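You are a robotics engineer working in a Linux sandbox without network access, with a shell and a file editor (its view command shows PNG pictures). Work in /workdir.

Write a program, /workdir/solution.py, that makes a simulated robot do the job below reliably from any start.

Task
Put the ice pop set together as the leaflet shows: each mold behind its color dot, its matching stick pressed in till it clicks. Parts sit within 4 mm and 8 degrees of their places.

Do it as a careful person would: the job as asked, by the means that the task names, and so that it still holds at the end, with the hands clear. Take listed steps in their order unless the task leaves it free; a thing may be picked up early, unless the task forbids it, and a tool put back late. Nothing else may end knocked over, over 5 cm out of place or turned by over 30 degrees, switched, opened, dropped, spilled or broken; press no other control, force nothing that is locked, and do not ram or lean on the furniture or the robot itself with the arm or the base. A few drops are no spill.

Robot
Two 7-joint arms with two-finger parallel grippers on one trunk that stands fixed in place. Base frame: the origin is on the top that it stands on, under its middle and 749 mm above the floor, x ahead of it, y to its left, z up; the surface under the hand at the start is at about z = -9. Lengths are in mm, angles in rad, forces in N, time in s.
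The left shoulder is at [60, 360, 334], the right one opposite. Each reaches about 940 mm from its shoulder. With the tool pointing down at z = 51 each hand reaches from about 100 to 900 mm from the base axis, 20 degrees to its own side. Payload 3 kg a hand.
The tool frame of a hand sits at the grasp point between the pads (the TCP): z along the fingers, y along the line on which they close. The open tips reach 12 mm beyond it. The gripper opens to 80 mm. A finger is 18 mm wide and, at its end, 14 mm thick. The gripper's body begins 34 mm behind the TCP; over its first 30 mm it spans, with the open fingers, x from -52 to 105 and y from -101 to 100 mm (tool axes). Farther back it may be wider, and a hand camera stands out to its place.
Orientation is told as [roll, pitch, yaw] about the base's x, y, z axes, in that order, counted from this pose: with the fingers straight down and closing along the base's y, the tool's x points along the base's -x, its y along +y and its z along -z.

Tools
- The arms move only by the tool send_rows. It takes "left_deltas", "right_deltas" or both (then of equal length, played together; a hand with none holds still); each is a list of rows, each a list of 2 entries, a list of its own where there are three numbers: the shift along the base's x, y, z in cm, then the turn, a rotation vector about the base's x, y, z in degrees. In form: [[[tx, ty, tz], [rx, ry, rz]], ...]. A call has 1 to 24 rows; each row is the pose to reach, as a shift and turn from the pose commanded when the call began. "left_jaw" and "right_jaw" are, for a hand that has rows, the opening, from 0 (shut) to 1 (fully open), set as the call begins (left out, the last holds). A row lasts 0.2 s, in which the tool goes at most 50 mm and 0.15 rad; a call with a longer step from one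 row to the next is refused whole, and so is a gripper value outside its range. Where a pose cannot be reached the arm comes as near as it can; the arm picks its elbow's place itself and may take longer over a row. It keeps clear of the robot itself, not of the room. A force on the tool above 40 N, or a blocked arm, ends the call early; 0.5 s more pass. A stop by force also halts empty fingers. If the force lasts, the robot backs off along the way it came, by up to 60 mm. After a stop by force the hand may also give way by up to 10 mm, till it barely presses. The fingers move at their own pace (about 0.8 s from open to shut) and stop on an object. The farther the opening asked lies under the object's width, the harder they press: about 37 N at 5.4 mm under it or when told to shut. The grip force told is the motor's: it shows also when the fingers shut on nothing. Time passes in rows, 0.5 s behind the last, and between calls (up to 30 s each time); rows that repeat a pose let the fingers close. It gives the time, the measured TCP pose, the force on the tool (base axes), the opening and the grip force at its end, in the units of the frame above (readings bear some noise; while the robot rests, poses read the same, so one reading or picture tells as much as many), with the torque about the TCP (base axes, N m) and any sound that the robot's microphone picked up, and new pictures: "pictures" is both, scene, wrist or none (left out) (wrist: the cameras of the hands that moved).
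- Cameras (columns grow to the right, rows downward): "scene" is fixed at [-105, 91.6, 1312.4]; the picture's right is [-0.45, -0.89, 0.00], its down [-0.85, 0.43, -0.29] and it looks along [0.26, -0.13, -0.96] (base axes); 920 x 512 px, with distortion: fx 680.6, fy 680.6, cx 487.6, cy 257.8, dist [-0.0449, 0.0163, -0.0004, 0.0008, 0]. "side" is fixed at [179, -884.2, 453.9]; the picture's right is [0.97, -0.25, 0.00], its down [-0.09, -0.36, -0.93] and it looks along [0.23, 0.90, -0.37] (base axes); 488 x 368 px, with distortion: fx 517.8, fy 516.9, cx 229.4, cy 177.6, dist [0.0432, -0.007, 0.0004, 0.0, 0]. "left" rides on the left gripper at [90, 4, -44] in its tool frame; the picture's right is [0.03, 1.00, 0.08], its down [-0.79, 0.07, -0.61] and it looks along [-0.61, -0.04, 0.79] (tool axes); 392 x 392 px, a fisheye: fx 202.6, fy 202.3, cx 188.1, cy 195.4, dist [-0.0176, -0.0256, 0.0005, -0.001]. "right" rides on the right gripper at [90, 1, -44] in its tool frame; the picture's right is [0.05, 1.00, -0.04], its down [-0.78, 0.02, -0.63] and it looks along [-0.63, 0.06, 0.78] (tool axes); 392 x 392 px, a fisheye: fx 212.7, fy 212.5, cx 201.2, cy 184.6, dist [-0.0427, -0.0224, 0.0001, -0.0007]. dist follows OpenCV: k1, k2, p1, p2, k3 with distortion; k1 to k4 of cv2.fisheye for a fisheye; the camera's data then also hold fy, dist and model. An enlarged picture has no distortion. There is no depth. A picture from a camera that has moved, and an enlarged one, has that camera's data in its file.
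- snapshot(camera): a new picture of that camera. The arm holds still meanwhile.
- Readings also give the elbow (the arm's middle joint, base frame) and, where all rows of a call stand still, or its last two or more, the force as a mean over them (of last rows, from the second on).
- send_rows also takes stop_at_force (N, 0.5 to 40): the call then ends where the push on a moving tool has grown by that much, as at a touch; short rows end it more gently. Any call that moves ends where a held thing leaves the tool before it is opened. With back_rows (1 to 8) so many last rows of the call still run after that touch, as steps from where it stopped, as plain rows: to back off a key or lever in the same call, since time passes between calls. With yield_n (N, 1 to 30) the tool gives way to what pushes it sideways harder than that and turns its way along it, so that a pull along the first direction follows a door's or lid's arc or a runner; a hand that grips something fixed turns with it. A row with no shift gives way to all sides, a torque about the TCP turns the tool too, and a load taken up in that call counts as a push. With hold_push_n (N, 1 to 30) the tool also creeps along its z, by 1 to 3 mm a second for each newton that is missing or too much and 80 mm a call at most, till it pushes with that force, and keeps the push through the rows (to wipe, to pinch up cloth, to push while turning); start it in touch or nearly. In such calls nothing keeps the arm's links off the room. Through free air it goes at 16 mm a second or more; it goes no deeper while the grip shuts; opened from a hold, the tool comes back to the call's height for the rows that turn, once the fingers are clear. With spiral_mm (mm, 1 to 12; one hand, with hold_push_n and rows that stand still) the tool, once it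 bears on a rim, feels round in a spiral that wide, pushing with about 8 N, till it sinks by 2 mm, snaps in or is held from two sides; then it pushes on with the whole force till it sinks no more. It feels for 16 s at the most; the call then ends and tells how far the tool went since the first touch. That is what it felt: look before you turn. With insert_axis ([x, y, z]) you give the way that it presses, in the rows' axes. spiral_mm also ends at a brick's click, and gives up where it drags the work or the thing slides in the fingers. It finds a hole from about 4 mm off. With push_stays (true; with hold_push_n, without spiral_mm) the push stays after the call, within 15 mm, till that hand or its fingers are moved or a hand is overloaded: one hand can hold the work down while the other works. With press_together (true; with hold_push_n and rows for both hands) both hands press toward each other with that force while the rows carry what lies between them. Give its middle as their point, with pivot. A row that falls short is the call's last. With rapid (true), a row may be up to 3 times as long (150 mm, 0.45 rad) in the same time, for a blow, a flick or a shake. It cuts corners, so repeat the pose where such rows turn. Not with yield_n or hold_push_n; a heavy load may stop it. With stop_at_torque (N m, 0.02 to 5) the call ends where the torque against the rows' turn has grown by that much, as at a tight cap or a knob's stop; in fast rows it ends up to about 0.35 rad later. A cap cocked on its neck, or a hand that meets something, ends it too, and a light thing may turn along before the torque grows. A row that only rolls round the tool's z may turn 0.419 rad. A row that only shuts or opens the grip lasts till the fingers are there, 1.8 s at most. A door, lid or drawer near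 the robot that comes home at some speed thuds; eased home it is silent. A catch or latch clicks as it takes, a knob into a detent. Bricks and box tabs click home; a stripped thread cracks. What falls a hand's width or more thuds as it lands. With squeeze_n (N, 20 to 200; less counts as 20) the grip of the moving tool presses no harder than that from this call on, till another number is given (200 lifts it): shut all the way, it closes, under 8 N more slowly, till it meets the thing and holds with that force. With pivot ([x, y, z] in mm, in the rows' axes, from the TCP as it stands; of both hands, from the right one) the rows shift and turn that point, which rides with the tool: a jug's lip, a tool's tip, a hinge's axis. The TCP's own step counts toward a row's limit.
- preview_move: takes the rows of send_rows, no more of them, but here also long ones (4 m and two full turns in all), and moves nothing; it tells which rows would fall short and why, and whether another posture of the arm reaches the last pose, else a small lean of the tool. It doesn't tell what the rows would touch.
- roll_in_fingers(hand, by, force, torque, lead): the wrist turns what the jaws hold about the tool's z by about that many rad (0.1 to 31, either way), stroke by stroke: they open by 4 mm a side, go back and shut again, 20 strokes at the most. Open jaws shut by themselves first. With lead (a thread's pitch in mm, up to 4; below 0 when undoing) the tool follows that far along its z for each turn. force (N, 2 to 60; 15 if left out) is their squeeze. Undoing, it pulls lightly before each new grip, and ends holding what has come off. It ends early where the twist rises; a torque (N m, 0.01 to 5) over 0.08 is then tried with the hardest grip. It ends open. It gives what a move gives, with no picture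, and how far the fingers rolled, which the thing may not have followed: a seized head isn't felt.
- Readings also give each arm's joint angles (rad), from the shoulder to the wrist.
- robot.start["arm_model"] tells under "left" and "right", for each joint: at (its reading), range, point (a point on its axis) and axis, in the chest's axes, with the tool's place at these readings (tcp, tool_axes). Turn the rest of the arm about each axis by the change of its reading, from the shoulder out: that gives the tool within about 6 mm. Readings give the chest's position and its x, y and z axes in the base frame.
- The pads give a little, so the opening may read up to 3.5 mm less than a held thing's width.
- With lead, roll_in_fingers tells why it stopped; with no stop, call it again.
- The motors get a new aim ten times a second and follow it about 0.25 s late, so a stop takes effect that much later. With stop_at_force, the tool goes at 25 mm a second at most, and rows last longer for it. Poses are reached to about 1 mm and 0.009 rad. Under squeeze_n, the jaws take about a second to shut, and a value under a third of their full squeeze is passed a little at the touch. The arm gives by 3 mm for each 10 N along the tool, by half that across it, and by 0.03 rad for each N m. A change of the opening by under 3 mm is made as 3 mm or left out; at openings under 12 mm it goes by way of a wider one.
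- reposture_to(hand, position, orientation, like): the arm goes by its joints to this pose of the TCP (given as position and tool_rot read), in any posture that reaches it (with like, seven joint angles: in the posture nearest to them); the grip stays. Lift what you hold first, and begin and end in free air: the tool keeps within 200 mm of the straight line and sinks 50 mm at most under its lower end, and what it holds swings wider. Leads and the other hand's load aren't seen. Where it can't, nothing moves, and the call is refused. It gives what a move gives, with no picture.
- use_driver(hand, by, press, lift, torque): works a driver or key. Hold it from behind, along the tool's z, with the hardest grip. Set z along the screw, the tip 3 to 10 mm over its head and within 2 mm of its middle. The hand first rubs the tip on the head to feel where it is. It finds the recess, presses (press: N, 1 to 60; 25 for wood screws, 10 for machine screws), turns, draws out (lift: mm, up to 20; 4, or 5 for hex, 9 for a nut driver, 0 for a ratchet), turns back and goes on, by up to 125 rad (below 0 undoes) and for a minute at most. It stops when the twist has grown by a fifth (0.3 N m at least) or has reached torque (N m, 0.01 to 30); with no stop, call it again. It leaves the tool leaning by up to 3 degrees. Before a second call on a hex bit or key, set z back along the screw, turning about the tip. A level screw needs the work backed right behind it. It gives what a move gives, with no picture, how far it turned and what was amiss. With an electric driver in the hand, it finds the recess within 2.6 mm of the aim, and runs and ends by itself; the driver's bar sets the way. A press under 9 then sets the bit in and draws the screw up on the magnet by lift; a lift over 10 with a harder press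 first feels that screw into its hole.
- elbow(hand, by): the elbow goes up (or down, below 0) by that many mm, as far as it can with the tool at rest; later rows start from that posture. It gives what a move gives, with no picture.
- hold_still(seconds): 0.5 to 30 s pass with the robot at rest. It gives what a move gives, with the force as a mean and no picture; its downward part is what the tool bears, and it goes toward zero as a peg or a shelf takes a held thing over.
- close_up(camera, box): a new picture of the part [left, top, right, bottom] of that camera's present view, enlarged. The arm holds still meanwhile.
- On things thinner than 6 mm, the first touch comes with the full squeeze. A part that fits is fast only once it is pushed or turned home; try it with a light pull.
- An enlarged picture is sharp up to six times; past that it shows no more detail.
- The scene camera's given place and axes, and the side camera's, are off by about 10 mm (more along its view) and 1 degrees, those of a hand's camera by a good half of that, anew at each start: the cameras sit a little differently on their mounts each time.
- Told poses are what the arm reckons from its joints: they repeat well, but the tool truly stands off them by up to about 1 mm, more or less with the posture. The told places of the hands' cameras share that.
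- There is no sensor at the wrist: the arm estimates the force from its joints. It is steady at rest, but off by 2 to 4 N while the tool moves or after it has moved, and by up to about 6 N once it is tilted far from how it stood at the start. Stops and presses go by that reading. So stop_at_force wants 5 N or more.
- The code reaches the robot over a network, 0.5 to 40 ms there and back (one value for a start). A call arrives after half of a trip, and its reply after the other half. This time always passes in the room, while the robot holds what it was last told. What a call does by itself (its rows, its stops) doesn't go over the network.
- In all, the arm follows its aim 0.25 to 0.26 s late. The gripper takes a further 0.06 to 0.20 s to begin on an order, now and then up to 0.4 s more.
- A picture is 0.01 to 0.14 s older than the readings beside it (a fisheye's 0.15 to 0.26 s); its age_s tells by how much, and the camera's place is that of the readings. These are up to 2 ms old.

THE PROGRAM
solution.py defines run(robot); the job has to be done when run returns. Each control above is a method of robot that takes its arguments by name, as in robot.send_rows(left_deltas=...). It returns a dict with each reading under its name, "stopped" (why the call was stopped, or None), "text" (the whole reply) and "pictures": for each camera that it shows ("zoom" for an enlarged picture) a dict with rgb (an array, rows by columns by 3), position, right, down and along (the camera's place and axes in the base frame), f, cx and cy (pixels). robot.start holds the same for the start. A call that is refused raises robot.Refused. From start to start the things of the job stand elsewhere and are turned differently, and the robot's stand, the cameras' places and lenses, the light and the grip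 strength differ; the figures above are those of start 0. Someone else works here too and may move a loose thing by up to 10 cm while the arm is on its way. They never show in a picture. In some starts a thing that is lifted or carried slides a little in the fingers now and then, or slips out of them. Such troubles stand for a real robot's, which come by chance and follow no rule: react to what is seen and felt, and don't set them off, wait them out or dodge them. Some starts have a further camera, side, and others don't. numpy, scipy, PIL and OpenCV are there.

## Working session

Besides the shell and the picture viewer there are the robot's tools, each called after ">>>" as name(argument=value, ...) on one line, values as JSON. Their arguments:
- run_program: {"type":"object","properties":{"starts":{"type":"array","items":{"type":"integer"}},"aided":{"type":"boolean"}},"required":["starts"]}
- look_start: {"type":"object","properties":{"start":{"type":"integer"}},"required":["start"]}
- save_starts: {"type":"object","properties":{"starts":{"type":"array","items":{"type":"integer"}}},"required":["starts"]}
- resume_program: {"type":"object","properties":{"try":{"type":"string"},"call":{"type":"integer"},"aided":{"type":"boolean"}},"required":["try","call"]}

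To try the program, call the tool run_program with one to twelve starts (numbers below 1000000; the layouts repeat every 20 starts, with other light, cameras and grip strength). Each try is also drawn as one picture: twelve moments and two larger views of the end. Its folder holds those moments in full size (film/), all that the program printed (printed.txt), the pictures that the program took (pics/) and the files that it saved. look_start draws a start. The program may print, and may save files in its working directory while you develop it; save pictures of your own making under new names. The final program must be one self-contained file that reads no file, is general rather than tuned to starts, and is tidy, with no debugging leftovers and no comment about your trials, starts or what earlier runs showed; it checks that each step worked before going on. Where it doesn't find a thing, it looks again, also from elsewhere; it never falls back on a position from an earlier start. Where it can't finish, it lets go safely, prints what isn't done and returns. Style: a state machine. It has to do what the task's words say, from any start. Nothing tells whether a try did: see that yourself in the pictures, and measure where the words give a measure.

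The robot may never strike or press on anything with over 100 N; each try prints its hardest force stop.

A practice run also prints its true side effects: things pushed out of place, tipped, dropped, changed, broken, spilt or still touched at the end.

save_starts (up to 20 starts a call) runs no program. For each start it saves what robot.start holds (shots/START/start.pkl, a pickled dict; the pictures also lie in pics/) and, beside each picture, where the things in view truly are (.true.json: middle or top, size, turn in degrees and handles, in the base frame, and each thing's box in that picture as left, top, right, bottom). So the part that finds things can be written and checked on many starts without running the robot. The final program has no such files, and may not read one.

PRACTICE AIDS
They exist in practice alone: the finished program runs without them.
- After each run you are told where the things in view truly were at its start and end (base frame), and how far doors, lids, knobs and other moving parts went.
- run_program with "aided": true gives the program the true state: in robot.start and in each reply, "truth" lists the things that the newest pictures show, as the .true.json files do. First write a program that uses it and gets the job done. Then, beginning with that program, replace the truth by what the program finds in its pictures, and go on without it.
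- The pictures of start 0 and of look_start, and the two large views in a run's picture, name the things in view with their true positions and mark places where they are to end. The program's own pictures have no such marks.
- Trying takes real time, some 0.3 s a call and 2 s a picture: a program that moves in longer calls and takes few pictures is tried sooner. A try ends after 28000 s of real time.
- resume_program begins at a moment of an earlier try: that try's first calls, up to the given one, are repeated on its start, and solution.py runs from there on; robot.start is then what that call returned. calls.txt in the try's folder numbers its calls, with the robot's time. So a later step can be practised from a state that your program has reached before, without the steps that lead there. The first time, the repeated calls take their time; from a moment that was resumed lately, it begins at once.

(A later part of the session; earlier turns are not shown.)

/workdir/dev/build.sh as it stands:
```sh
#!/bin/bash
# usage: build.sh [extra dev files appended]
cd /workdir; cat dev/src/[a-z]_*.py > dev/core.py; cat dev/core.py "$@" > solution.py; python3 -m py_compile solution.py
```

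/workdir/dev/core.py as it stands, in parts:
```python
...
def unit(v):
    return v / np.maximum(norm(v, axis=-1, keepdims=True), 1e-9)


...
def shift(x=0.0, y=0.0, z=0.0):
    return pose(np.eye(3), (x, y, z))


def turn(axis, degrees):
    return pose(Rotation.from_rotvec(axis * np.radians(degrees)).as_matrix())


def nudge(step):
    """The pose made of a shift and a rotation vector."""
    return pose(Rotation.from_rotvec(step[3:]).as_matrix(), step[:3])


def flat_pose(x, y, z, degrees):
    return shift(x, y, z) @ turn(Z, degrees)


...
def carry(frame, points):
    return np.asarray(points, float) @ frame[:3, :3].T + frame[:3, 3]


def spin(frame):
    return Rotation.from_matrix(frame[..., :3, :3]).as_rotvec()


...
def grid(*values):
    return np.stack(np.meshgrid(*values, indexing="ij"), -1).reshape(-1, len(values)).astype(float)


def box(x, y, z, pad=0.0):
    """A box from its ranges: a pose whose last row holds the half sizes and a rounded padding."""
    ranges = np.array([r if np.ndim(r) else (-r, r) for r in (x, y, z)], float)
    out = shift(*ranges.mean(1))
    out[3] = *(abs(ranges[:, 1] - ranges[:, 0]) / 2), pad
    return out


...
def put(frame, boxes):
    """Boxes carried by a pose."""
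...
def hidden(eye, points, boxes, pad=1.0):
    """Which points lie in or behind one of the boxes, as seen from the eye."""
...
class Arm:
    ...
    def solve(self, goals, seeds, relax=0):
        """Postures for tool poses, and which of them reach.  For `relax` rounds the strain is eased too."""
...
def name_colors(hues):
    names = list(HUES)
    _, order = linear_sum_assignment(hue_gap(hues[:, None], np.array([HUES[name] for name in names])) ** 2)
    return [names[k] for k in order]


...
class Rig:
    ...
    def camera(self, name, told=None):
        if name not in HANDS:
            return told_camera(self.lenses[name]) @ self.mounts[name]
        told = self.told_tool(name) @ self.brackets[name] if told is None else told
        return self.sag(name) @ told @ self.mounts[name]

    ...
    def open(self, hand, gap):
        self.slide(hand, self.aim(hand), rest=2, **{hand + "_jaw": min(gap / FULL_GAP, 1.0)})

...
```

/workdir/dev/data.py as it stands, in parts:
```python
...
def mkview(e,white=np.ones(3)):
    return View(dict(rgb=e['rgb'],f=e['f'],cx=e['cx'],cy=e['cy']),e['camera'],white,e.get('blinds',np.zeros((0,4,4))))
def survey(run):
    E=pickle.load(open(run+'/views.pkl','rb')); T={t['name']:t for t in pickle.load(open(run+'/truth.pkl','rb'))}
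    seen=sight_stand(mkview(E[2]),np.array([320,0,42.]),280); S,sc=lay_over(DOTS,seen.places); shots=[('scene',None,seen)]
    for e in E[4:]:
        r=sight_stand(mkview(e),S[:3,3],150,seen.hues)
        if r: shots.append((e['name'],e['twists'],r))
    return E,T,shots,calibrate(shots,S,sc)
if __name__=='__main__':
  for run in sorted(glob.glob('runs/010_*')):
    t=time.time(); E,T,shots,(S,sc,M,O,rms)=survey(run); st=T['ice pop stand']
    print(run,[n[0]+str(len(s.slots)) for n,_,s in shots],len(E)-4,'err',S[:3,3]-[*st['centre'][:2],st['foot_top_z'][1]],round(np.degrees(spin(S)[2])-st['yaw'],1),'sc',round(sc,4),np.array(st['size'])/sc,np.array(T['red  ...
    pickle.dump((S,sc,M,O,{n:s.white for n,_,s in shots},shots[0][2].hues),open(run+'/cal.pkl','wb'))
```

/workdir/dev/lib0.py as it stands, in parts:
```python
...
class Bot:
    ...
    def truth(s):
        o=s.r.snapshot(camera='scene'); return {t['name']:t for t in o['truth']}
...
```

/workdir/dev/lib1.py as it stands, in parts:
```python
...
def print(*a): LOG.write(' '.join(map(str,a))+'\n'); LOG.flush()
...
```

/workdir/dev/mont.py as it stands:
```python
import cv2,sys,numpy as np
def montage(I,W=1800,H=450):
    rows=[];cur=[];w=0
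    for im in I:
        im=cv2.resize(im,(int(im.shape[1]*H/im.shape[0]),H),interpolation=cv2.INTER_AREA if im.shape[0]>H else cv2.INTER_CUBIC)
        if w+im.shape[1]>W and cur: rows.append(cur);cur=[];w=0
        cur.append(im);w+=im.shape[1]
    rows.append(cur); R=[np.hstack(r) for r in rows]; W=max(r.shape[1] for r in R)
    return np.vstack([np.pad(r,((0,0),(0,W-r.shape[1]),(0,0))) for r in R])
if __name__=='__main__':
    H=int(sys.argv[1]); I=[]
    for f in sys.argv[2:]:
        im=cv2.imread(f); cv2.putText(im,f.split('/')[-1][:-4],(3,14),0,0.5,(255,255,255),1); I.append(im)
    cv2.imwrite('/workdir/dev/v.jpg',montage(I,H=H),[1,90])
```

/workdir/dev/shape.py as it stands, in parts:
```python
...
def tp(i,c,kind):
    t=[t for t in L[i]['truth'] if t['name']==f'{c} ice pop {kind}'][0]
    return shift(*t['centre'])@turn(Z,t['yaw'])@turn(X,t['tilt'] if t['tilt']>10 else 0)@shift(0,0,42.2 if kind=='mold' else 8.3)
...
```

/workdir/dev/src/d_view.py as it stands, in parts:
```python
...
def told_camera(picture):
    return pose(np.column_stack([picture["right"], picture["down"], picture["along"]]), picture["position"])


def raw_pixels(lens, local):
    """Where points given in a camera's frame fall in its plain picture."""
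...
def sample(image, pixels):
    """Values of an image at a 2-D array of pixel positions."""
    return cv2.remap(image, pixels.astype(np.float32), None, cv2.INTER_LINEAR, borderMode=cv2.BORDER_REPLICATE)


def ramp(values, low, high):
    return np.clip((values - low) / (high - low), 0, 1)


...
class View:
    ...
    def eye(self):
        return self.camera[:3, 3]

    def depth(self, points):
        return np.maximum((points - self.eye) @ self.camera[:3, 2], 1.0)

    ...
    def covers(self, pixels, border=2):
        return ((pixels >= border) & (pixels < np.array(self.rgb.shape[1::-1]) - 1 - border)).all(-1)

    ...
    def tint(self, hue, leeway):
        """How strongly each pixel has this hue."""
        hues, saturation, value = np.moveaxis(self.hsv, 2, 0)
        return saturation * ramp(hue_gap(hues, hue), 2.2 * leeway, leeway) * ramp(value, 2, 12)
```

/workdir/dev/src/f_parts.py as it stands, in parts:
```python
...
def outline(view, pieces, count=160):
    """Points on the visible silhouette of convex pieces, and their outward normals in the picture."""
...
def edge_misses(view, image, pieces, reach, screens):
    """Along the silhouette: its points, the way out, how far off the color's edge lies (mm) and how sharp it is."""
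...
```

View /workdir/dev/v.jpg

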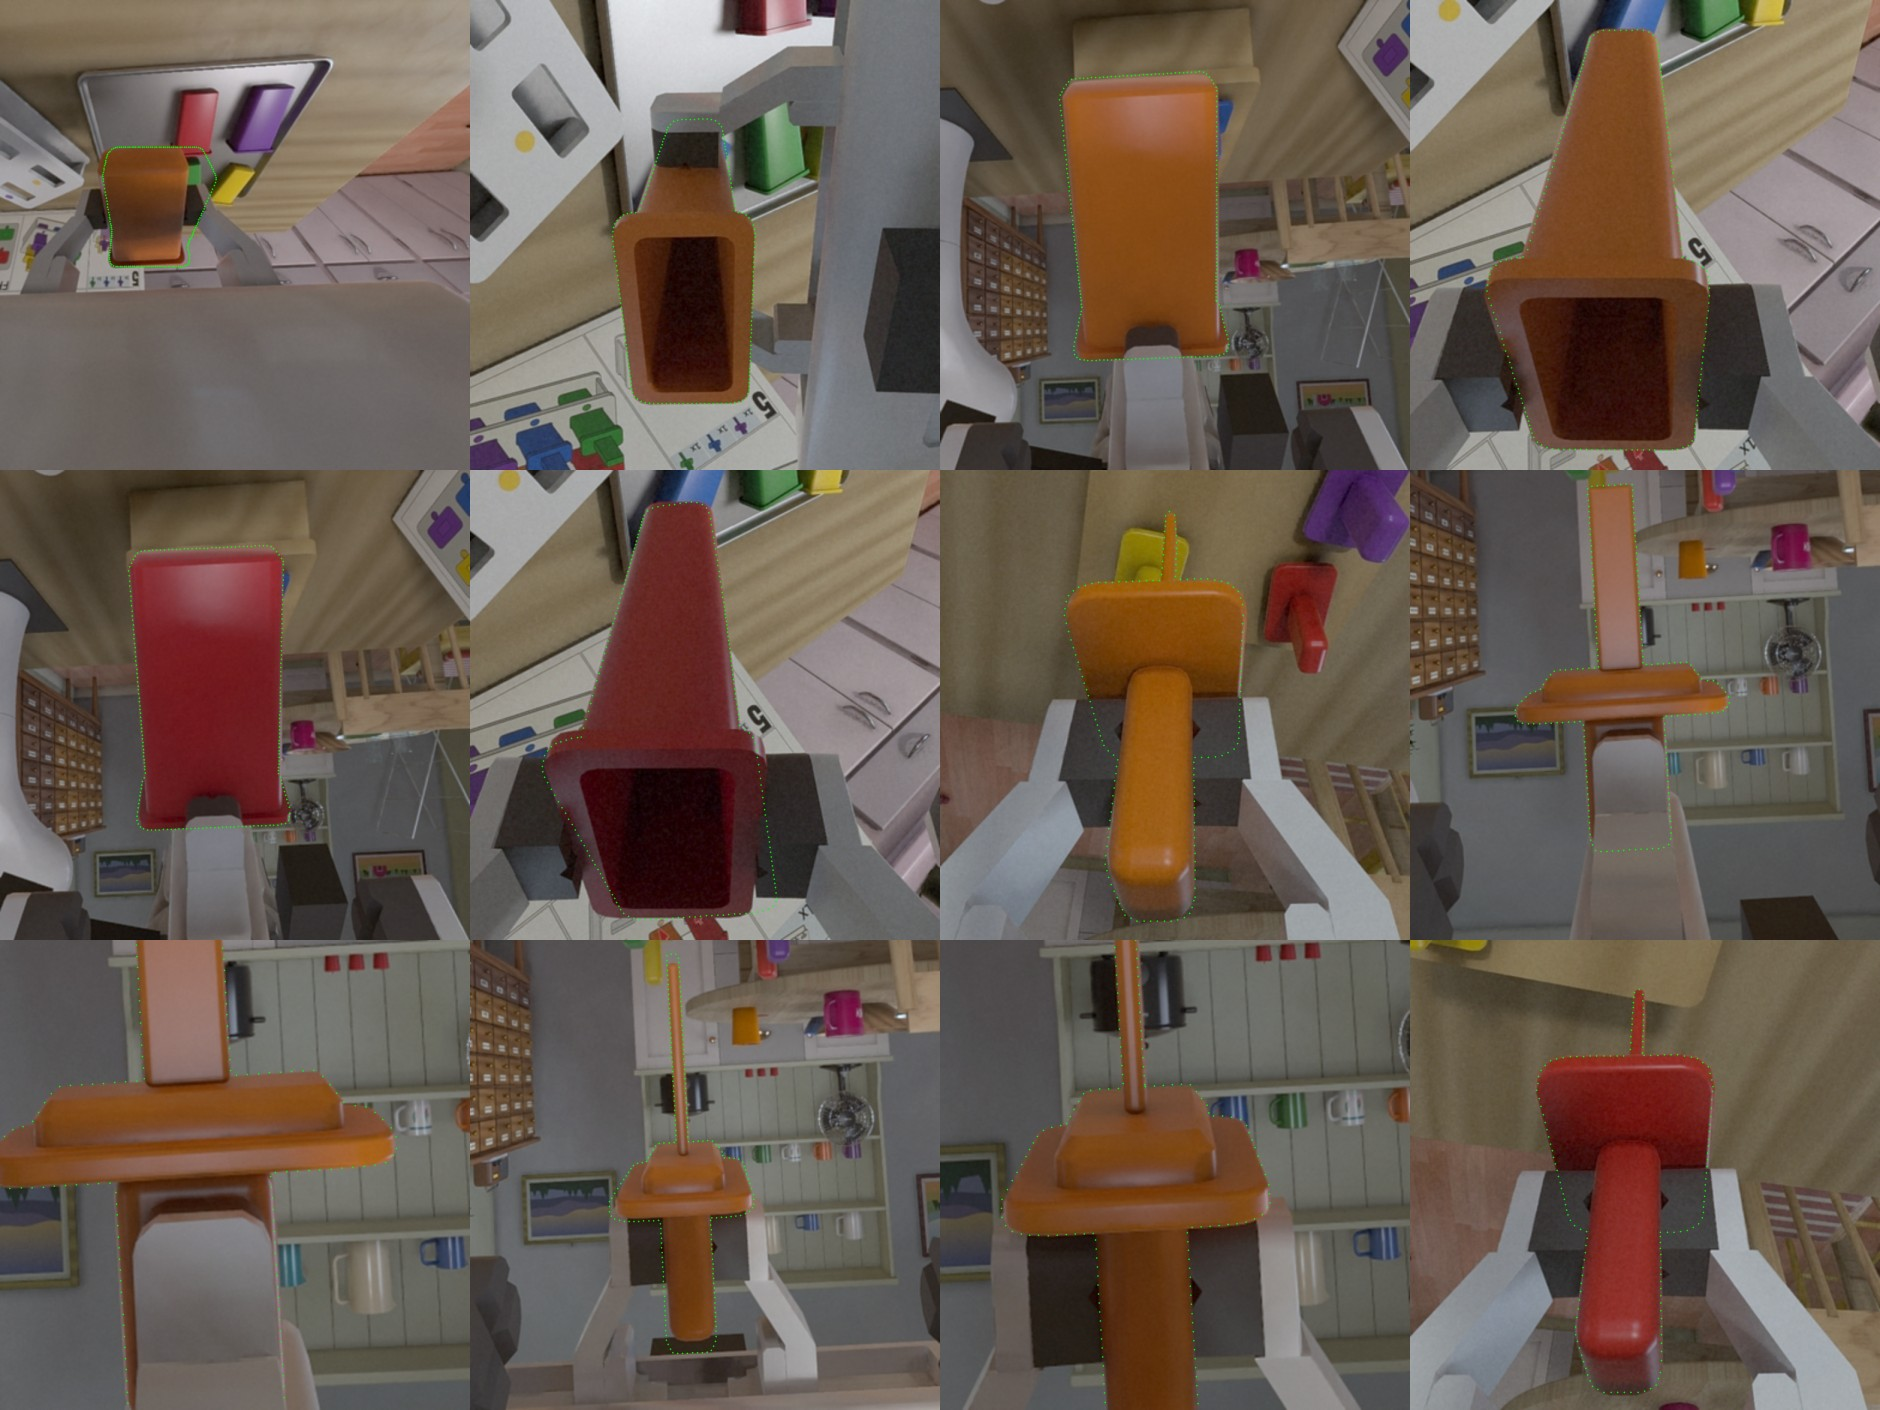

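```bash
cd /workdir && cat > dev/src/b_shapes.py <<'E'
# ---------------------------------------------------------------- the things, at their nominal size

HUES = {"red": 0, "orange": 24, "yellow": 50, "green": 120, "blue": 220, "purple": 273}
STAND_HEIGHT, DOT_RADIUS, SEAT_HEIGHT = 49.5, 5.8, 42.0
# The stand's frame lies in the middle of its top plate, with y toward the back row.
SLOTS = np.array([(x, y, 0.0) for y in (32, -32) for x in (68, 0, -68)])
DOTS = SLOTS - 21 * Y
PLATE_SPOTS = np.concatenate([grid((-90, -68, -34, 0, 34, 68, 90), (-8, 55), [0]), grid((-34, 34), (-32, 32), [0])])
# The frames of leaflet, tray and board lie on the table.  The leaflet leans back along its x.
LEAFLET_SHEET = np.array([(0, -210, 0), (0, 210, 0), (135, 210, 265), (135, -210, 265)], float)
LEAFLET_BOXES = np.array([put(turn(Y, 27), box((0, 10), 210, (0, 297), 6)), box((100, 195), 210, (0, 190), 6)])
TRAY_RIM = np.array([(-130, -135, 14), (-130, 135, 14), (130, 135, 14), (130, -135, 14)], float)
BOARD_HEIGHT = 66.0


def loft(*rings):
    """The corner points of a convex piece from rounded rectangles: (z, half x, half y, radius)."""
    angles = np.radians(grid((0, 90, 180, 270), (0.1, 30, 60, 89.9)).sum(1))
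    ways = np.column_stack([np.cos(angles), np.sin(angles), 0 * angles])
    return np.concatenate([np.sign(ways) * (x - r, y - r, 0) + r * ways + z * Z for z, x, y, r in rings])


class Shape:
    """A union of convex pieces.  A rest is a turn in which it can lie, and its height over the table there."""

    def __init__(self, pieces, scale, rests=()):
        self.pieces = [piece * scale for piece in pieces]
        self.boxes = np.array([box(*zip(piece.min(0), piece.max(0))) for piece in self.pieces])
        points = np.concatenate(self.pieces)
        self.middle = (points.min(0) + points.max(0)) / 2
        self.bottom = points[:, 2].min()
        self.rests = [shift(z=height - carry(rest, points)[:, 2].min()) @ rest for rest, height in rests]


def stand_shape(scale):
    return Shape([loft((0, 108, 64.4, 10), (-4, 108, 64.4, 10)), loft((-44, 108, 64.4, 10), (-49.5, 108, 64.4, 10)),
                  loft((-4, 106, 55, 1), (-44, 106, 55, 1))], scale)


# The frames of mold and stick coincide when the stick is home: z up, origin in the mold's mouth.
def mold_shape(scale):
    rim = loft((-0.3, 26.3, 14.9, 4.2), (-3.2, 26.3, 14.9, 4.2))
    body = loft((-3, 22.5, 12.0, 4), (-82, 20.1, 9.3, 4.2), (-84.4, 18.3, 7.5, 2.6))
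    return Shape([rim, body], scale, [(turn(X, 86), 2), (turn(Y, 85.5), 2), (np.eye(4), 2), (turn(X, 180), 2)])


def stick_shape(scale):
    guard = loft((0.3, 27.7, 16.4, 5.8), (4.0, 27.7, 16.4, 5.8))
    handle = loft((4, 10.9, 6.1, 3), (38.6, 10.9, 6.1, 3), (40.8, 10, 5.2, 2.1), (41.7, 7.9, 3.1, 0.1))
    plug = loft((0.5, 21.4, 10.4, 3), (-3.1, 21.4, 10.4, 3), (-6.3, 19.1, 8.1, 1.5))
    blade = loft((-6, 6.2, 1.35, 1.3), (-57, 6.2, 1.35, 1.3))
    lying = [(turn(axis, degrees), 0) for axis, degrees in ((X, 75), (X, 106), (Y, 69), (Y, 115))]
    return Shape([guard, handle, plug, blade], scale, [(np.eye(4), 15 * scale), *lying])


E
python3 - <<'E'
s=open('/workdir/dev/src/f_parts.py').read()
s=s.rstrip('\n')+'''


def fit(shape, guess, sights, frame, spread, screens, reach=10.0):
    """Refines a pose till the silhouette meets the edges.  Gives the pose and the share of the silhouette that does.

    A sight is a view and an image of it in which the thing is bright.  `spread` tells how far
    the pose may shift and turn along the axes of `frame`.
    """
    moved, spread, support = np.zeros(6), np.array(spread), 0.0
    for span in np.r_[reach, np.geomspace(reach, 2, 8)]:
        place = frame @ nudge(moved) @ inv(frame) @ guess
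        pieces = [carry(place, piece) for piece in shape.pieces]
        points, outward, misses, sharpness = map(np.concatenate, zip(*(
            edge_misses(view, image, pieces, span, screens) for view, image in sights)))
        if len(points) < 15:
            return guess, 0.0
        outward = outward @ frame[:3, :3]
        effect = np.hstack([outward, np.cross(carry(inv(frame), points) - moved[:3], outward)])
        step = np.zeros(6)
        for slack in (span, span / 2, span / 2.5):
            weights = 0.5 * ramp(sharpness, 0.04, 0.25) / (1 + ((misses - effect @ step) / slack) ** 2) ** 2
            step = np.linalg.solve(effect.T @ (effect * weights[:, None]) + np.diag(spread ** -2.0),
                                   effect.T @ (weights * misses) - moved / spread ** 2)
        moved += step
        support = np.mean(ramp(abs(misses - effect @ step), 1.6, 0.6) * ramp(sharpness, 0.03, 0.1))
    return frame @ nudge(moved) @ inv(frame) @ guess, support


PATCH_PITCH, PATCH_SIZE = 2.0, 80


@dataclass
class Patch:
    """A patch of color as it falls on a level plane from the camera's eye, cut out round its middle."""
    eye: np.ndarray
    middle: np.ndarray
    mask: np.ndarray

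    def match(self, pieces):
        """How well the pieces' silhouette covers the patch, and the shift that lays it there."""
        flats = [self.eye + (piece - self.eye) * (self.middle - self.eye)[2] / (piece - self.eye)[:, 2:]
                 for piece in pieces]
        canvas = np.zeros_like(self.mask)
        for flat in flats:
            cells = (flat - self.middle)[:, 1::-1] / PATCH_PITCH + (PATCH_SIZE - 1) / 2
            cv2.fillConvexPoly(canvas, cv2.convexHull(np.round(cells).astype(np.int32)), 1.0)
        moments = cv2.moments(canvas + 1e-6)
        centre = np.array([moments["m10"], moments["m01"]]) / moments["m00"]
        canvas = cv2.getRectSubPix(canvas, canvas.shape, centre)
        offset = ((PATCH_SIZE - 1) / 2 - centre[::-1]) * PATCH_PITCH
        return np.minimum(canvas, self.mask).sum() / np.maximum(canvas, self.mask).sum(), offset


def find_patches(view, image, centre, reach, screens):
    """The sharply bounded patches of about a part's size within reach of `centre`."""
    span = np.arange(-reach, reach, PATCH_PITCH)
    pixels = view.pixels((grid(span, span, [0]) + centre).reshape(len(span), len(span), 3))
    top = sample(image, pixels) * view.covers(pixels)
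    window = np.ones((3, 3), np.uint8)
    contrast = cv2.morphologyEx(top, cv2.MORPH_GRADIENT, window)
    found = []
    for level in (0.15, 0.3, 0.45, 0.57, 0.67, 0.75, 0.82):
        solid = ndimage.binary_fill_holes(top > level).astype(np.uint8)
        count, labels, stats, middles = cv2.connectedComponentsWithStats(solid, connectivity=4)
        rims = solid > cv2.erode(solid, window)
        for label in range(1, count):
            area = stats[label, 4] * PATCH_PITCH ** 2
            if 500 < area < 9000:
                sharpness = np.percentile(contrast[rims & (labels == label)], 25)
                middle = centre + np.r_[middles[label, ::-1] * PATCH_PITCH - reach, 0]
                if sharpness > 0.12 and not hidden(view.eye, middle[None], screens)[0]:
                    mask = cv2.getRectSubPix((labels == label).astype(np.float32), (PATCH_SIZE,) * 2, middles[label])
                    found.append((sharpness, Patch(view.eye, middle, mask)))
    patches = []
    for _, patch in sorted(found, key=lambda entry: -entry[0]):
        if not any(norm(patch.middle - other.middle) < 4 and 0.75 < patch.mask.sum() / other.mask.sum() < 1.33
                   for other in patches):
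            patches.append(patch)
    return patches[:6]


def crossing(patches):
    """The point nearest to the sight lines of the patches, and how far off the worst of them passes."""
    across = [np.eye(3) - np.outer(*[unit(patch.middle - patch.eye)] * 2) for patch in patches]
    point = np.linalg.lstsq(sum(across), sum(a @ patch.eye for a, patch in zip(across, patches)), rcond=None)[0]
    return point, max(norm(a @ (point - patch.eye)) for a, patch in zip(across, patches))


def guess_poses(shape, patches, table):
    """(Score, pose) for each way that a part could lie to make these patches, one for each view."""
    guesses = []
    for rest, yaw in itertools.product(shape.rests, range(0, 360, 15)):
        place = flat_pose(0, 0, table, yaw) @ rest
        middle = carry(place, shape.middle)
        if len(patches) > 1:
            spot = crossing(patches)[0]
        else:
            ray = patches[0].middle - patches[0].eye
            spot = patches[0].eye + ray * (middle - patches[0].eye)[2] / ray[2]
        place = shift(*(spot - middle)) @ place
        scores, offsets = zip(*(patch.match([carry(place, piece) for piece in shape.pieces]) for patch in patches))
        guesses.append((np.mean(scores), shift(*np.mean(offsets, axis=0)) @ place))
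    return guesses


def find_panel(view, rim, guess, reach, swivel, stretch=0.0):
    """The level pose and scale of a flat four-cornered panel that is paler than what lies round it, and its score."""
    sides = np.roll(rim, -1, 0) - rim
    spots = (rim + np.linspace(0.08, 0.92, 14)[:, None, None] * sides).reshape(-1, 3)
    outward = np.tile(unit(np.roll(sides, 1, 0)), (14, 1))
    radius = norm(sides, axis=1).max() / 2
    image = view.paleness()
    best = (-np.inf, guess, 1.0)
    spans = reach, np.radians(swivel) * radius, stretch * radius
    for pitch in (12, 5, 2):
        _, start, size = best
        shifts, turns, growths = (pitch * np.arange(-(span // pitch), span // pitch + 1) for span in spans)
        shifts = grid(shifts, shifts, [0])
        blurred = cv2.GaussianBlur(image, (0, 0), pitch / 4 * view.focal / view.depth(start[:3, 3]))
        for arc, growth in itertools.product(turns, growths):
            frame, scale = start @ turn(Z, np.degrees(arc / radius)), size + growth / radius
            inner, outer = (view.pixels(carry(frame, spots * scale + way * outward) + shifts[:, None])
                            for way in (-pitch, pitch))
            steps = np.clip((sample(blurred, inner) - sample(blurred, outer)) / 0.15, -1, 1)
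            scores = (steps * view.covers(outer)).mean(1)
            if scores.max() > best[0]:
                best = scores.max(), shift(*shifts[scores.argmax()]) @ frame, scale
        spans = [min(span, 1.3 * pitch) for span in spans]
        best = (best[0] if pitch == 2 else -np.inf), *best[1:]
    return best


'''
open('/workdir/dev/src/f_parts.py','w').write(s)
s=open('/workdir/dev/src/d_view.py').read()
s=s.rstrip('\n')+'''

    def paleness(self):
        return -np.minimum(self.hsv[..., 1], 0.35)


'''
open('/workdir/dev/src/d_view.py','w').write(s)
E
dev/build.sh; cat > dev/t3.py <<'E'
from data import *
I=[]; NONE=np.zeros((0,4,4))
for run in sorted(glob.glob('runs/010_*')):
    E=pickle.load(open(run+'/views.pkl','rb')); S,sc,M,O,W,hues=pickle.load(open(run+'/cal.pkl','rb'))
    T={t['name']:t for t in pickle.load(open(run+'/truth.pkl','rb'))}; z0=S[2,3]-STAND_HEIGHT*sc
    V=[mkview(e,W['scene']) for e in E[:4]]
    for v in V: v.camera=v.camera@M['scene']
    t0=time.time(); s,Lf,_=find_panel(V[3],LEAFLET_SHEET,shift(480,0,z0),220,40)
    tl=[t for n,t in T.items() if 'leaflet' in n or 'instr' in n]
    print(run,'leaflet',round(s,2),carry(Lf,[96,0,0]),np.degrees(spin(Lf)[2]).round(1)-90,[(t['centre'],t['yaw'],t['size']) for t in tl],round(time.time()-t0,1))
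    scr=put(Lf,LEAFLET_BOXES); mids=[]
    for k,kind,shape in ((0,'mold',mold_shape(sc)),(1,'stick',stick_shape(sc))):
        v=V[k]; o=[]; t0=time.time()
        for c,h in zip(name_colors(hues),hues):
            im=v.tint(h,7 if c in('red','orange','yellow') else 15)
            P=find_patches(v,im,np.array([350,0,z0+15]),600,scr)
            G=sorted((g for p in P for g in guess_poses(shape,[p],z0)),key=lambda g:-g[0])[:5]
            R=[(*fit(shape,g,[(v,im)],shift(*carry(g,shape.middle)),(15,15,1.5,.02,.02,.4),scr,6),s) for s,g in G]
            t=T.get(f'{c} ice pop {kind}')
            if not R: o.append(c[0]+' none'); continue
            p,sup,iou=max(R,key=lambda r:r[1]+r[2]); m=carry(p,shape.middle)
            if kind=='mold': mids.append(m)
            yaw=np.degrees(np.arctan2(p[1,2],p[0,2]))+90 if kind=='mold' else np.degrees(np.arctan2(p[1,0],p[0,0])); per=360 if kind=='mold' else 180
            o.append('%s n%d %.2f/%.2f e%.1f %.0f°'%(c[0],len(P),iou,sup,norm(m-t['centre']),(yaw-t['yaw']+per/2)%per-per/2) if t else '%s ?? %.2f/%.2f'%(c[0],iou,sup))
        print('  ',' | '.join(o),round(time.time()-t0,1))
    m=np.mean(mids,0); t0=time.time(); s,Tr,k=find_panel(V[0],TRAY_RIM,shift(*m[:2],z0),50,45,.2); t=T.get('mold tray')
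    print('   tray',round(s,2),Tr[:2,3],np.degrees(spin(Tr)[2]).round(1)-90,round(k*270),t and (t['centre'],t['yaw'],t['size']),round(time.time()-t0,1))
    im=V[3].rgb[...,::-1].clip(0,255).astype('u1').copy()
    for P in (carry(Lf,LEAFLET_SHEET),carry(Tr,TRAY_RIM*k)): cv2.polylines(im,[V[3].pixels(P).round().astype('i4')],True,(255,0,255),1)
    for u in V[3].pixels(outline(V[3],[carry(S,p) for p in stand_shape(sc).pieces])[0]): cv2.circle(im,tuple(u.round().astype(int)),1,(0,255,0),-1)
    I.append(im)
cv2.imwrite('dev/v.jpg',montage(I,W=2000,H=360),[1,90])
E
python3 dev/t3.py
```

```text
runs/010_start11 leaflet 0.8 [615.84 -25.52  -9.6 ] -86.7 [] 0.2
   y n1 0.84/0.92 e3.6 0° | o n2 0.91/0.93 e3.8 -0° | r n1 0.88/0.96 e3.6 -0° | p n1 0.87/0.92 e3.5 0° | b n2 0.92/0.91 e2.6 0° | g n1 0.89/0.81 e2.6 0° 0.8
   y n1 0.92/0.87 e1.3 -1° | o n3 0.88/0.82 e2.5 -1° | r n1 0.92/1.00 e0.8 -1° | p n1 0.87/0.94 e0.4 -1° | b n1 0.90/0.86 e0.6 2° | g n2 0.84/0.65 e1.5 3° 0.9
   tray 0.98 [326.99 203.38] -84.5 284 None 0.1
runs/010_start12 leaflet 0.39 [593.96 -90.88  -4.89] -81.5 [] 0.2
   y n2 0.93/0.92 e3.8 0° | o n2 0.86/0.87 e2.8 -0° | r n1 0.85/0.90 e2.7 0° | p n1 0.87/0.96 e3.1 1° | b n2 0.95/0.84 e2.3 -0° | g n1 0.89/0.61 e2.0 -1° 0.7
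   y n3 0.90/0.52 e1.8 -4° | o n4 0.82/0.48 e2.1 -2° | r n1 0.89/0.96 e1.2 0° | p n1 0.90/0.98 e0.5 -0° | b n1 0.89/0.90 e1.3 -0° | g n1 0.91/0.93 e1.3 0° 0.9
   tray 0.62 [305.54 176.95] -81.5 258 None 0.1
runs/010_start19 leaflet 0.73 [599.   -14.09  -2.56] -89.5 [] 0.2
   y n2 0.90/0.54 e1.7 1° | o n5 0.89/0.68 e1.4 0° | r n6 0.93/0.73 e1.8 -0° | p n2 0.84/0.78 e2.0 0° | b n6 0.92/0.77 e2.6 -0° | g n1 0.87/0.78 e2.2 -0° 0.9
   y n3 0.88/0.48 e3.1 -1° | o n6 0.88/0.47 e1.8 -6° | r n3 0.89/0.92 e1.1 0° | p n1 0.88/0.86 e0.8 0° | b n1 0.87/0.83 e1.6 0° | g n2 0.87/0.89 e1.2 1° 1.0
   tray 0.84 [324.62 250.33] -87.9 284 None 0.1
runs/010_start20 leaflet 0.67 [605.84  38.41  -8.46] -75.3 [] 0.2
   y n3 0.93/0.87 e3.0 -1° | o n3 0.81/0.65 e2.9 0° | r n2 0.94/0.84 e2.8 -0° | p n2 0.94/0.78 e3.4 -1° | b n2 0.95/0.72 e2.4 1° | g n1 0.82/0.91 e3.1 -1° 0.8
   y n3 0.95/0.51 e4.5 1° | o n5 0.89/0.53 e1.5 1° | r n3 0.88/0.82 e1.6 -0° | p n1 0.89/0.81 e1.9 0° | b n3 0.93/0.87 e2.5 1° | g n1 0.90/0.84 e2.1 2° 1.0
   tray 0.92 [303.69 191.97] -75.6 270 None 0.1
runs/010_start3 leaflet 0.74 [552.89  33.57  -6.14] -87.3 [] 0.2
   y n2 0.94/0.78 e3.1 -0° | o n2 0.85/0.70 e2.4 -1° | r n4 0.92/0.65 e2.7 0° | p n1 0.98/0.72 e2.3 -0° | b n4 0.88/0.82 e1.8 0° | g n1 0.89/0.77 e3.7 0° 0.8
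   y n4 0.38/0.26 e44.8 61° | o n3 0.71/0.39 e162.8 -11° | r n3 0.87/0.78 e0.5 2° | p n1 0.78/0.50 e1.7 7° | b n3 0.90/0.92 e0.3 -0° | g n1 0.85/0.71 e0.3 3° 1.0
   tray 0.91 [294.03 176.58] -90.0 264 None 0.1
runs/010_start35 leaflet 0.67 [605.84 -75.48  -5.03] -93.3 [] 0.2
   y n5 0.87/0.83 e4.6 -1° | o n6 0.87/0.96 e2.6 -0° | r n1 0.91/0.84 e2.7 -1° | p n2 0.91/0.78 e4.6 -1° | b n2 0.94/0.81 e5.0 0° | g n2 0.93/0.80 e4.0 -0° 0.9
   y n4 0.88/0.53 e3.8 4° | o n6 0.93/0.50 e3.8 2° | r n2 0.85/0.72 e1.5 2° | p n3 0.86/0.72 e1.7 3° | b n2 0.90/0.99 e1.8 -0° | g n1 0.87/0.81 e2.0 -0° 1.0
   tray 0.97 [349.14 207.34] -93.8 280 None 0.1
runs/010_start7 leaflet 0.75 [567.47  36.04  -1.77] -84.0 [] 0.2
   y n6 0.89/0.74 e3.4 0° | o n3 0.91/0.65 e4.1 -3° | r n3 0.91/0.80 e1.8 -0° | p n2 0.92/0.85 e2.7 -0° | b n3 0.80/0.63 e3.7 2° | g n1 0.92/0.67 e3.8 -1° 0.9
   y n6 0.92/0.64 e3.4 -2° | o n6 0.89/0.76 e3.2 -0° | r n1 0.93/0.98 e2.3 0° | p n1 0.90/0.95 e2.7 1° | b n1 0.93/1.00 e2.5 -0° | g n1 0.91/0.97 e2.5 -0° 1.0
   tray 0.88 [289.72 285.47] -86.6 284 None 0.1
runs/010_start8 leaflet 0.75 [594.84 -48.48  -5.96] -93.3 [] 0.2
   y n6 0.91/0.85 e4.1 -2° | o n6 0.86/0.71 e4.2 -0° | r n1 0.92/0.88 e3.6 0° | p n1 0.82/0.52 e7.1 -180° | b n1 0.88/0.54 e3.6 1° | g n2 0.93/0.70 e2.0 -1° 0.9
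   y n4 0.96/0.55 e2.1 1° | o n6 0.91/0.51 e2.2 -1° | r n1 0.84/0.80 e1.4 -1° | p n1 0.86/0.73 e0.8 3° | b n3 0.89/0.80 e1.0 2° | g n2 0.93/0.96 e0.7 0° 1.0
   tray 0.98 [368.5  269.02] -94.2 258 None 0.1
```

View /workdir/dev/v.jpg

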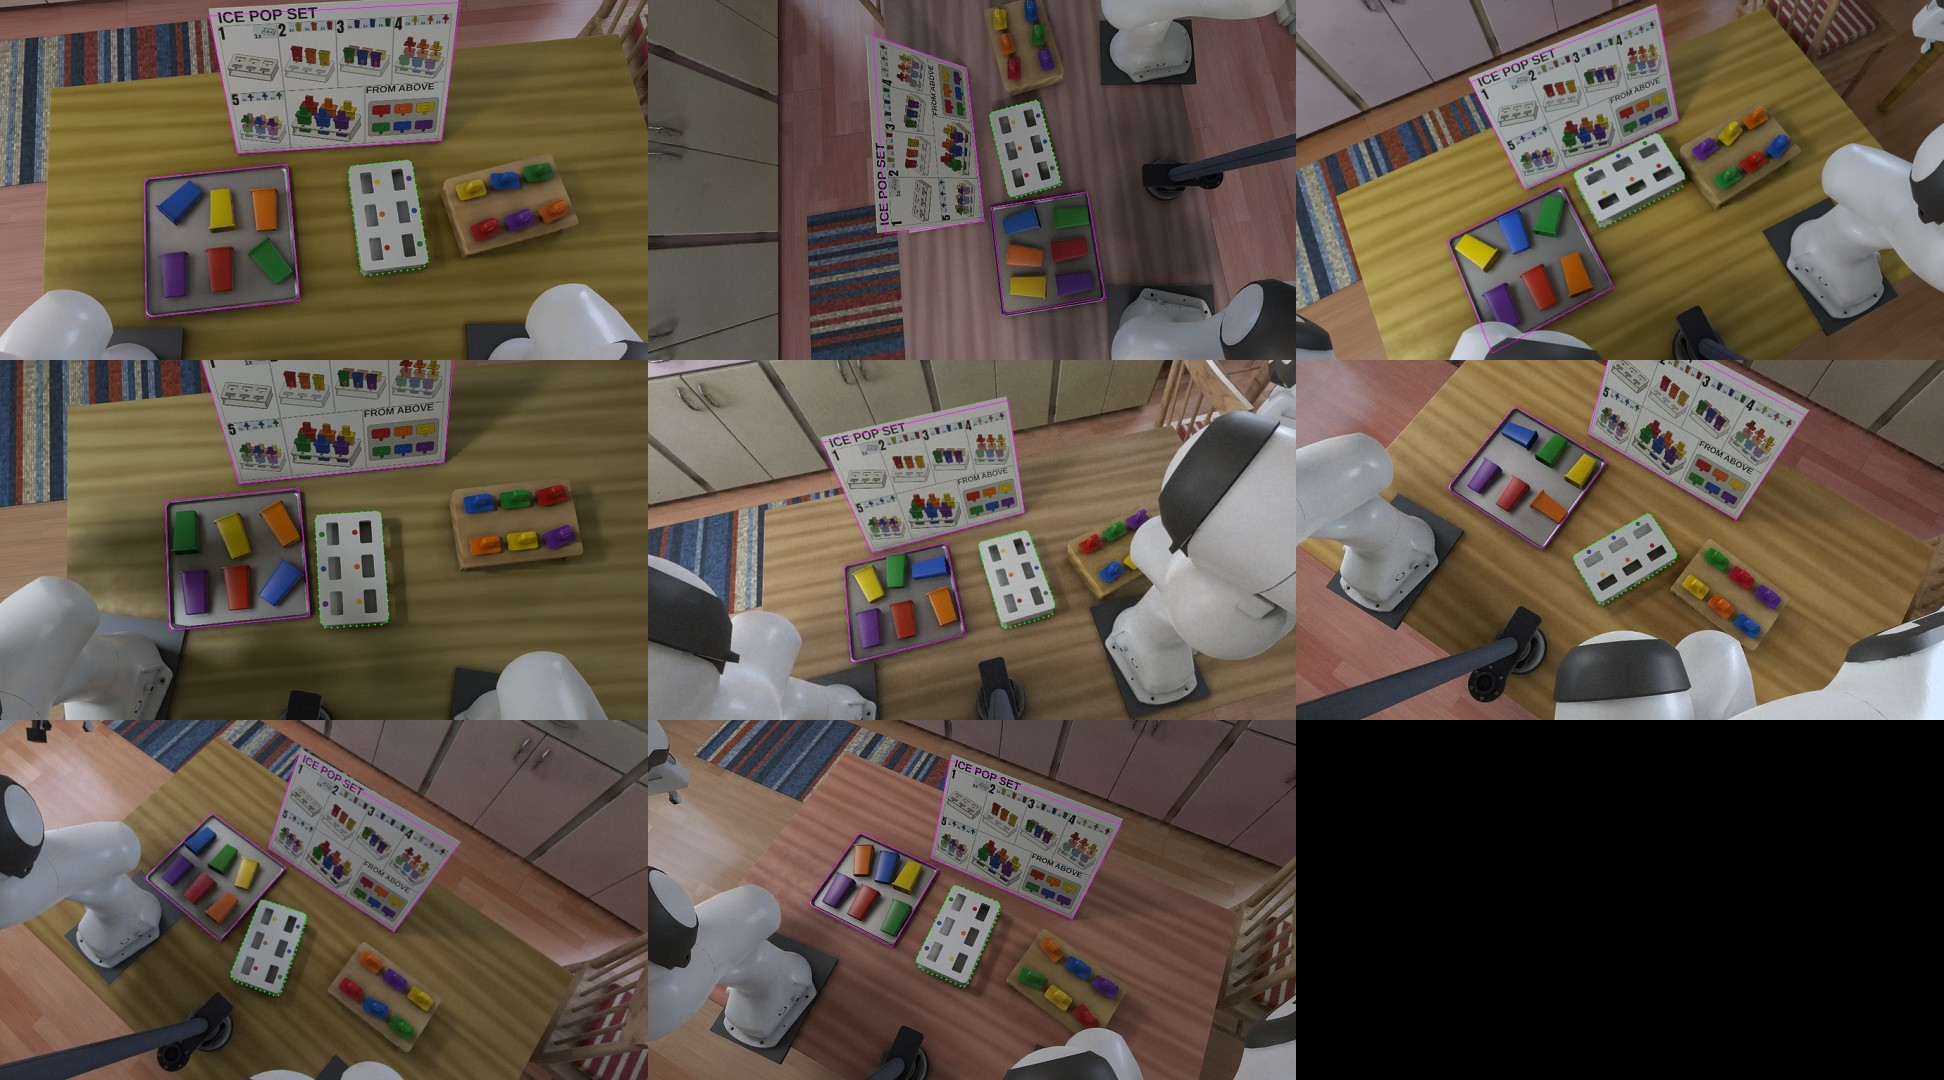

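```bash
cd /workdir && cat > dev/t4.py <<'E'
from data import *
import json
D=[]
for run in sorted(glob.glob('runs/010_*')):
    E=pickle.load(open(run+'/views.pkl','rb')); S,sc,M,O,W,hues=pickle.load(open(run+'/cal.pkl','rb'))
    T={t['name']:t for t in pickle.load(open(run+'/truth.pkl','rb'))}; z0=S[2,3]-STAND_HEIGHT*sc
    V=[mkview(e,W['scene']) for e in E[:4]]
    for v in V: v.camera=v.camera@M['scene']
    s,Lf,_=find_panel(V[3],LEAFLET_SHEET,shift(480,0,z0),220,40); D.append((V[3],Lf))
    n=int(run.split('start')[1])%20; tl=None
    for f in glob.glob(f'shots/{n}/pics/*.true.json'):
        J=json.load(open(f)); J=J if isinstance(J,list) else J.get('things',J)
        for t in J:
            if 'leaf' in t['name']: tl=t
    print(run,carry(Lf,[96,0,0]),np.degrees(spin(Lf)[2]).round(1)-90,tl and (tl['centre'],tl['yaw'],tl['size']),sc)
    shape=mold_shape(sc); v=V[0]; er=[]
    for c,h in zip(name_colors(hues),hues):
        t=T[f'{c} ice pop mold']; im=v.tint(h,10)
        g=shift(*t['centre'])@turn(Z,t['yaw'])@turn(X,86)@shift(*-shape.middle)
        p,sup=fit(shape,g,[(v,im)],shift(*t['centre']),(15,15,.1,.02,.02,.4),np.zeros((0,4,4)),6); er.append(carry(inv(g)@p,shape.middle)-shape.middle)
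    print('   ',np.mean(er,0),t['centre'][2]-z0,carry(shape.rests[0],shape.middle)[2])
for back in (135,150,160,170,180,193):
    print(back,[round(np.mean([find_panel(v,np.array([(0,-210,zb),(0,210,zb),(back,210,top),(back,-210,top)],float),Lf,24,6)[0] for v,Lf in D]),3) for zb,top in ((0,250),(0,265),(0,280),(10,265))])
E
python3 dev/t4.py
```

```text
runs/010_start11 [615.84 -25.52  -9.6 ] -86.7 ([613.0, -26.0, 123.0], -87.0, [420.0, 193.0, 265.0]) 0.9614644316985128
    [ 1.15 -0.01  0.17] 15.595505668452205 13.665190296951316
runs/010_start12 [593.96 -90.88  -4.89] -81.5 ([593.0, -93.0, 128.0], -81.0, [420.0, 193.0, 265.0]) 1.0393590476834782
    [ 0.62  0.01 -0.07] 16.889986978678685 14.610264798529439
runs/010_start19 [599.   -14.09  -2.56] -89.5 ([595.0, -15.0, 130.0], -89.0, [420.0, 193.0, 265.0]) 1.0480533852512988
    [ 0.19 -0.    0.07] 16.561946368175825 14.715750866334766
runs/010_start20 [605.84  38.41  -8.46] -75.3 ([603.0, 40.0, 124.0], -75.0, [420.0, 193.0, 265.0]) 0.98707645379703
    [ 1.12 -0.05  0.77] 15.462192445296338 13.97593409757338
runs/010_start3 [552.89  33.57  -6.14] -87.3 ([552.0, 33.0, 127.0], -88.0, [420.0, 193.0, 265.0]) 1.0138404088141215
    [ 0.88 -0.02  0.29] 16.141550148002004 14.300653991601987
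runs/010_start35 [605.84 -75.48  -5.03] -93.3 ([602.0, -75.0, 127.0], -93.0, [420.0, 193.0, 265.0]) 0.9332467325297579
    [-0.23  0.06 -0.87] 15.03058730485904 13.322832514704341
runs/010_start7 [567.47  36.04  -1.77] -84.0 ([565.0, 36.0, 131.0], -84.0, [420.0, 193.0, 265.0]) 0.9891033650356972
    [-0.52  0.04 -0.54] 15.773699102557423 14.000526068461276
runs/010_start8 [594.84 -48.48  -5.96] -93.3 ([593.0, -47.0, 127.0], -93.0, [420.0, 193.0, 265.0]) 1.0345823458302155
    [ 1.27 -0.05  0.72] 15.95892315570736 14.552310355002419
135 [np.float32(0.695), np.float32(0.657), np.float32(0.728), np.float32(0.658)]
150 [np.float32(0.618), np.float32(0.822), np.float32(0.696), np.float32(0.757)]
160 [np.float32(0.659), np.float32(0.656), np.float32(0.649), np.float32(0.759)]
170 [np.float32(0.544), np.float32(0.573), np.float32(0.563), np.float32(0.627)]
180 [np.float32(0.528), np.float32(0.533), np.float32(0.5), np.float32(0.557)]
193 [np.float32(0.501), np.float32(0.471), np.float32(0.453), np.float32(0.491)]
```

```bash
cd /workdir && python3 - <<'E'
import sys; sys.path.insert(0,'dev')
from data import *
I=[]
for n in range(20):
    s=pickle.load(open(f'shots/{n}/start.pkl','rb')); P=s['pictures']
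    print(n,np.round(P['scene']['position']),P['scene']['rgb'].shape[:2],np.round(P['side']['position']) if 'side' in P else None,P['left']['rgb'].shape[:2],P['left'].get('model'),np.round(s['left_position']),np.round(s['right_position']))
    c=P['scene']; im=c['rgb'][...,::-1].copy(); im=cv2.resize(im,None,fx=3,fy=3,interpolation=cv2.INTER_CUBIC)
    pr=lambda X:(raw_pixels(c,carry(inv(told_camera(c)),X))*3+1).round().astype('i4')
    cv2.polylines(im,[pr(grid([0],[0],np.arange(0,700,50)))],False,(0,255,0),1)
    for x in (0,50,100): cv2.circle(im,tuple(pr([[x,0,0]])[0]),3,(0,0,255),-1)
    u=pr([[0,0,0]])[0]
    if 0<u[0]<im.shape[1] and 0<u[1]<im.shape[0]: I.append(cv2.getRectSubPix(im,(500,500),tuple(u.astype(float))))
print(np.array(s['arm_model']['left']['range']))
cv2.imwrite('dev/v.jpg',montage(I[:10],W=1800,H=350),[1,90])
E
```

```text
0 [-105.   92. 1312.] (512, 920) [ 179. -884.  454.] (392, 392) fisheye [522.  62. 354.] [ 438. -344.  305.]
1 [  11.   -1. 1041.] (512, 920) [496. 900. 397.] (392, 392) fisheye [463. 319. 312.] [522. -82. 357.]
2 [  69.  122. 1018.] (512, 920) [257. 792. 534.] (392, 392) fisheye [542. 289. 296.] [ 480. -220.  310.]
3 [-95. -17. 878.] (512, 920) [ 501. -966.  426.] (392, 392) fisheye [647.  99. 300.] [ 472. -339.  359.]
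4 [ -21.  -19. 1012.] (512, 920) [302. 877. 421.] (392, 392) fisheye [494. 263. 261.] [ 519. -164.  298.]
5 [-29.  79. 977.] (512, 920) [ 20. 895. 385.] (392, 392) fisheye [502. 465. 279.] [485.   6. 321.]
6 [ 121.   91. 1050.] (512, 920) [ 95. 831. 408.] (392, 392) fisheye [580. 333. 354.] [ 546. -247.  262.]
7 [  86. -183. 1018.] (512, 920) [ 145. -806.  413.] (392, 392) fisheye [531. 243. 335.] [ 538. -243.  333.]
8 [  30. -135. 1016.] (512, 920) [ 97. 790. 513.] (392, 392) fisheye [636. 175. 338.] [ 556. -204.  327.]
9 [-98. -14. 874.] (512, 920) [693. 708. 475.] (392, 392) fisheye [521. 180. 349.] [ 539. -224.  361.]
10 [ 211.    9. 1074.] (512, 920) [118. 844. 445.] (392, 392) fisheye [608. 232. 294.] [ 565. -234.  274.]
11 [  56.  -33. 1045.] (512, 920) [ 193. -919.  454.] (392, 392) fisheye [574. 120. 327.] [ 494. -317.  290.]
12 [ 234.  106. 1078.] (512, 920) [   2. -915.  354.] (392, 392) fisheye [662.  94. 279.] [ 585. -338.  294.]
13 [ -47.   21. 1366.] (512, 920) [ 153. -920.  459.] (392, 392) fisheye [554.  44. 343.] [ 495. -379.  360.]
14 [ 214.   74. 1050.] (512, 920) [ 260. -795.  419.] (392, 392) fisheye [472. 356. 348.] [ 627. -184.  346.]
15 [ -20.  -25. 1008.] (512, 920) [  69. -853.  454.] (392, 392) fisheye [577.  93. 293.] [ 414. -371.  289.]
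16 [  40.  -49. 1060.] (512, 920) [109. 808. 563.] (392, 392) fisheye [630. 203. 256.] [ 601. -350.  274.]
17 [  21.   70. 1019.] (512, 920) [  201. -1209.   392.] (392, 392) fisheye [636. 279. 300.] [ 492. -213.  326.]
18 [  15.   86. 1000.] (512, 920) [ 121. -815.  541.] (392, 392) fisheye [562. 160. 363.] [ 572. -335.  311.]
19 [  26.  145. 1024.] (512, 920) [  295. -1219.   454.] (392, 392) fisheye [570. 215. 306.] [ 576. -228.  291.]
[[-2.86  2.86]
 [-1.73  1.73]
 [-2.86  2.86]
 [ 0.1   3.04]
 [-2.86  2.86]
 [-0.58  3.12]
 [-3.65  2.08]]
```

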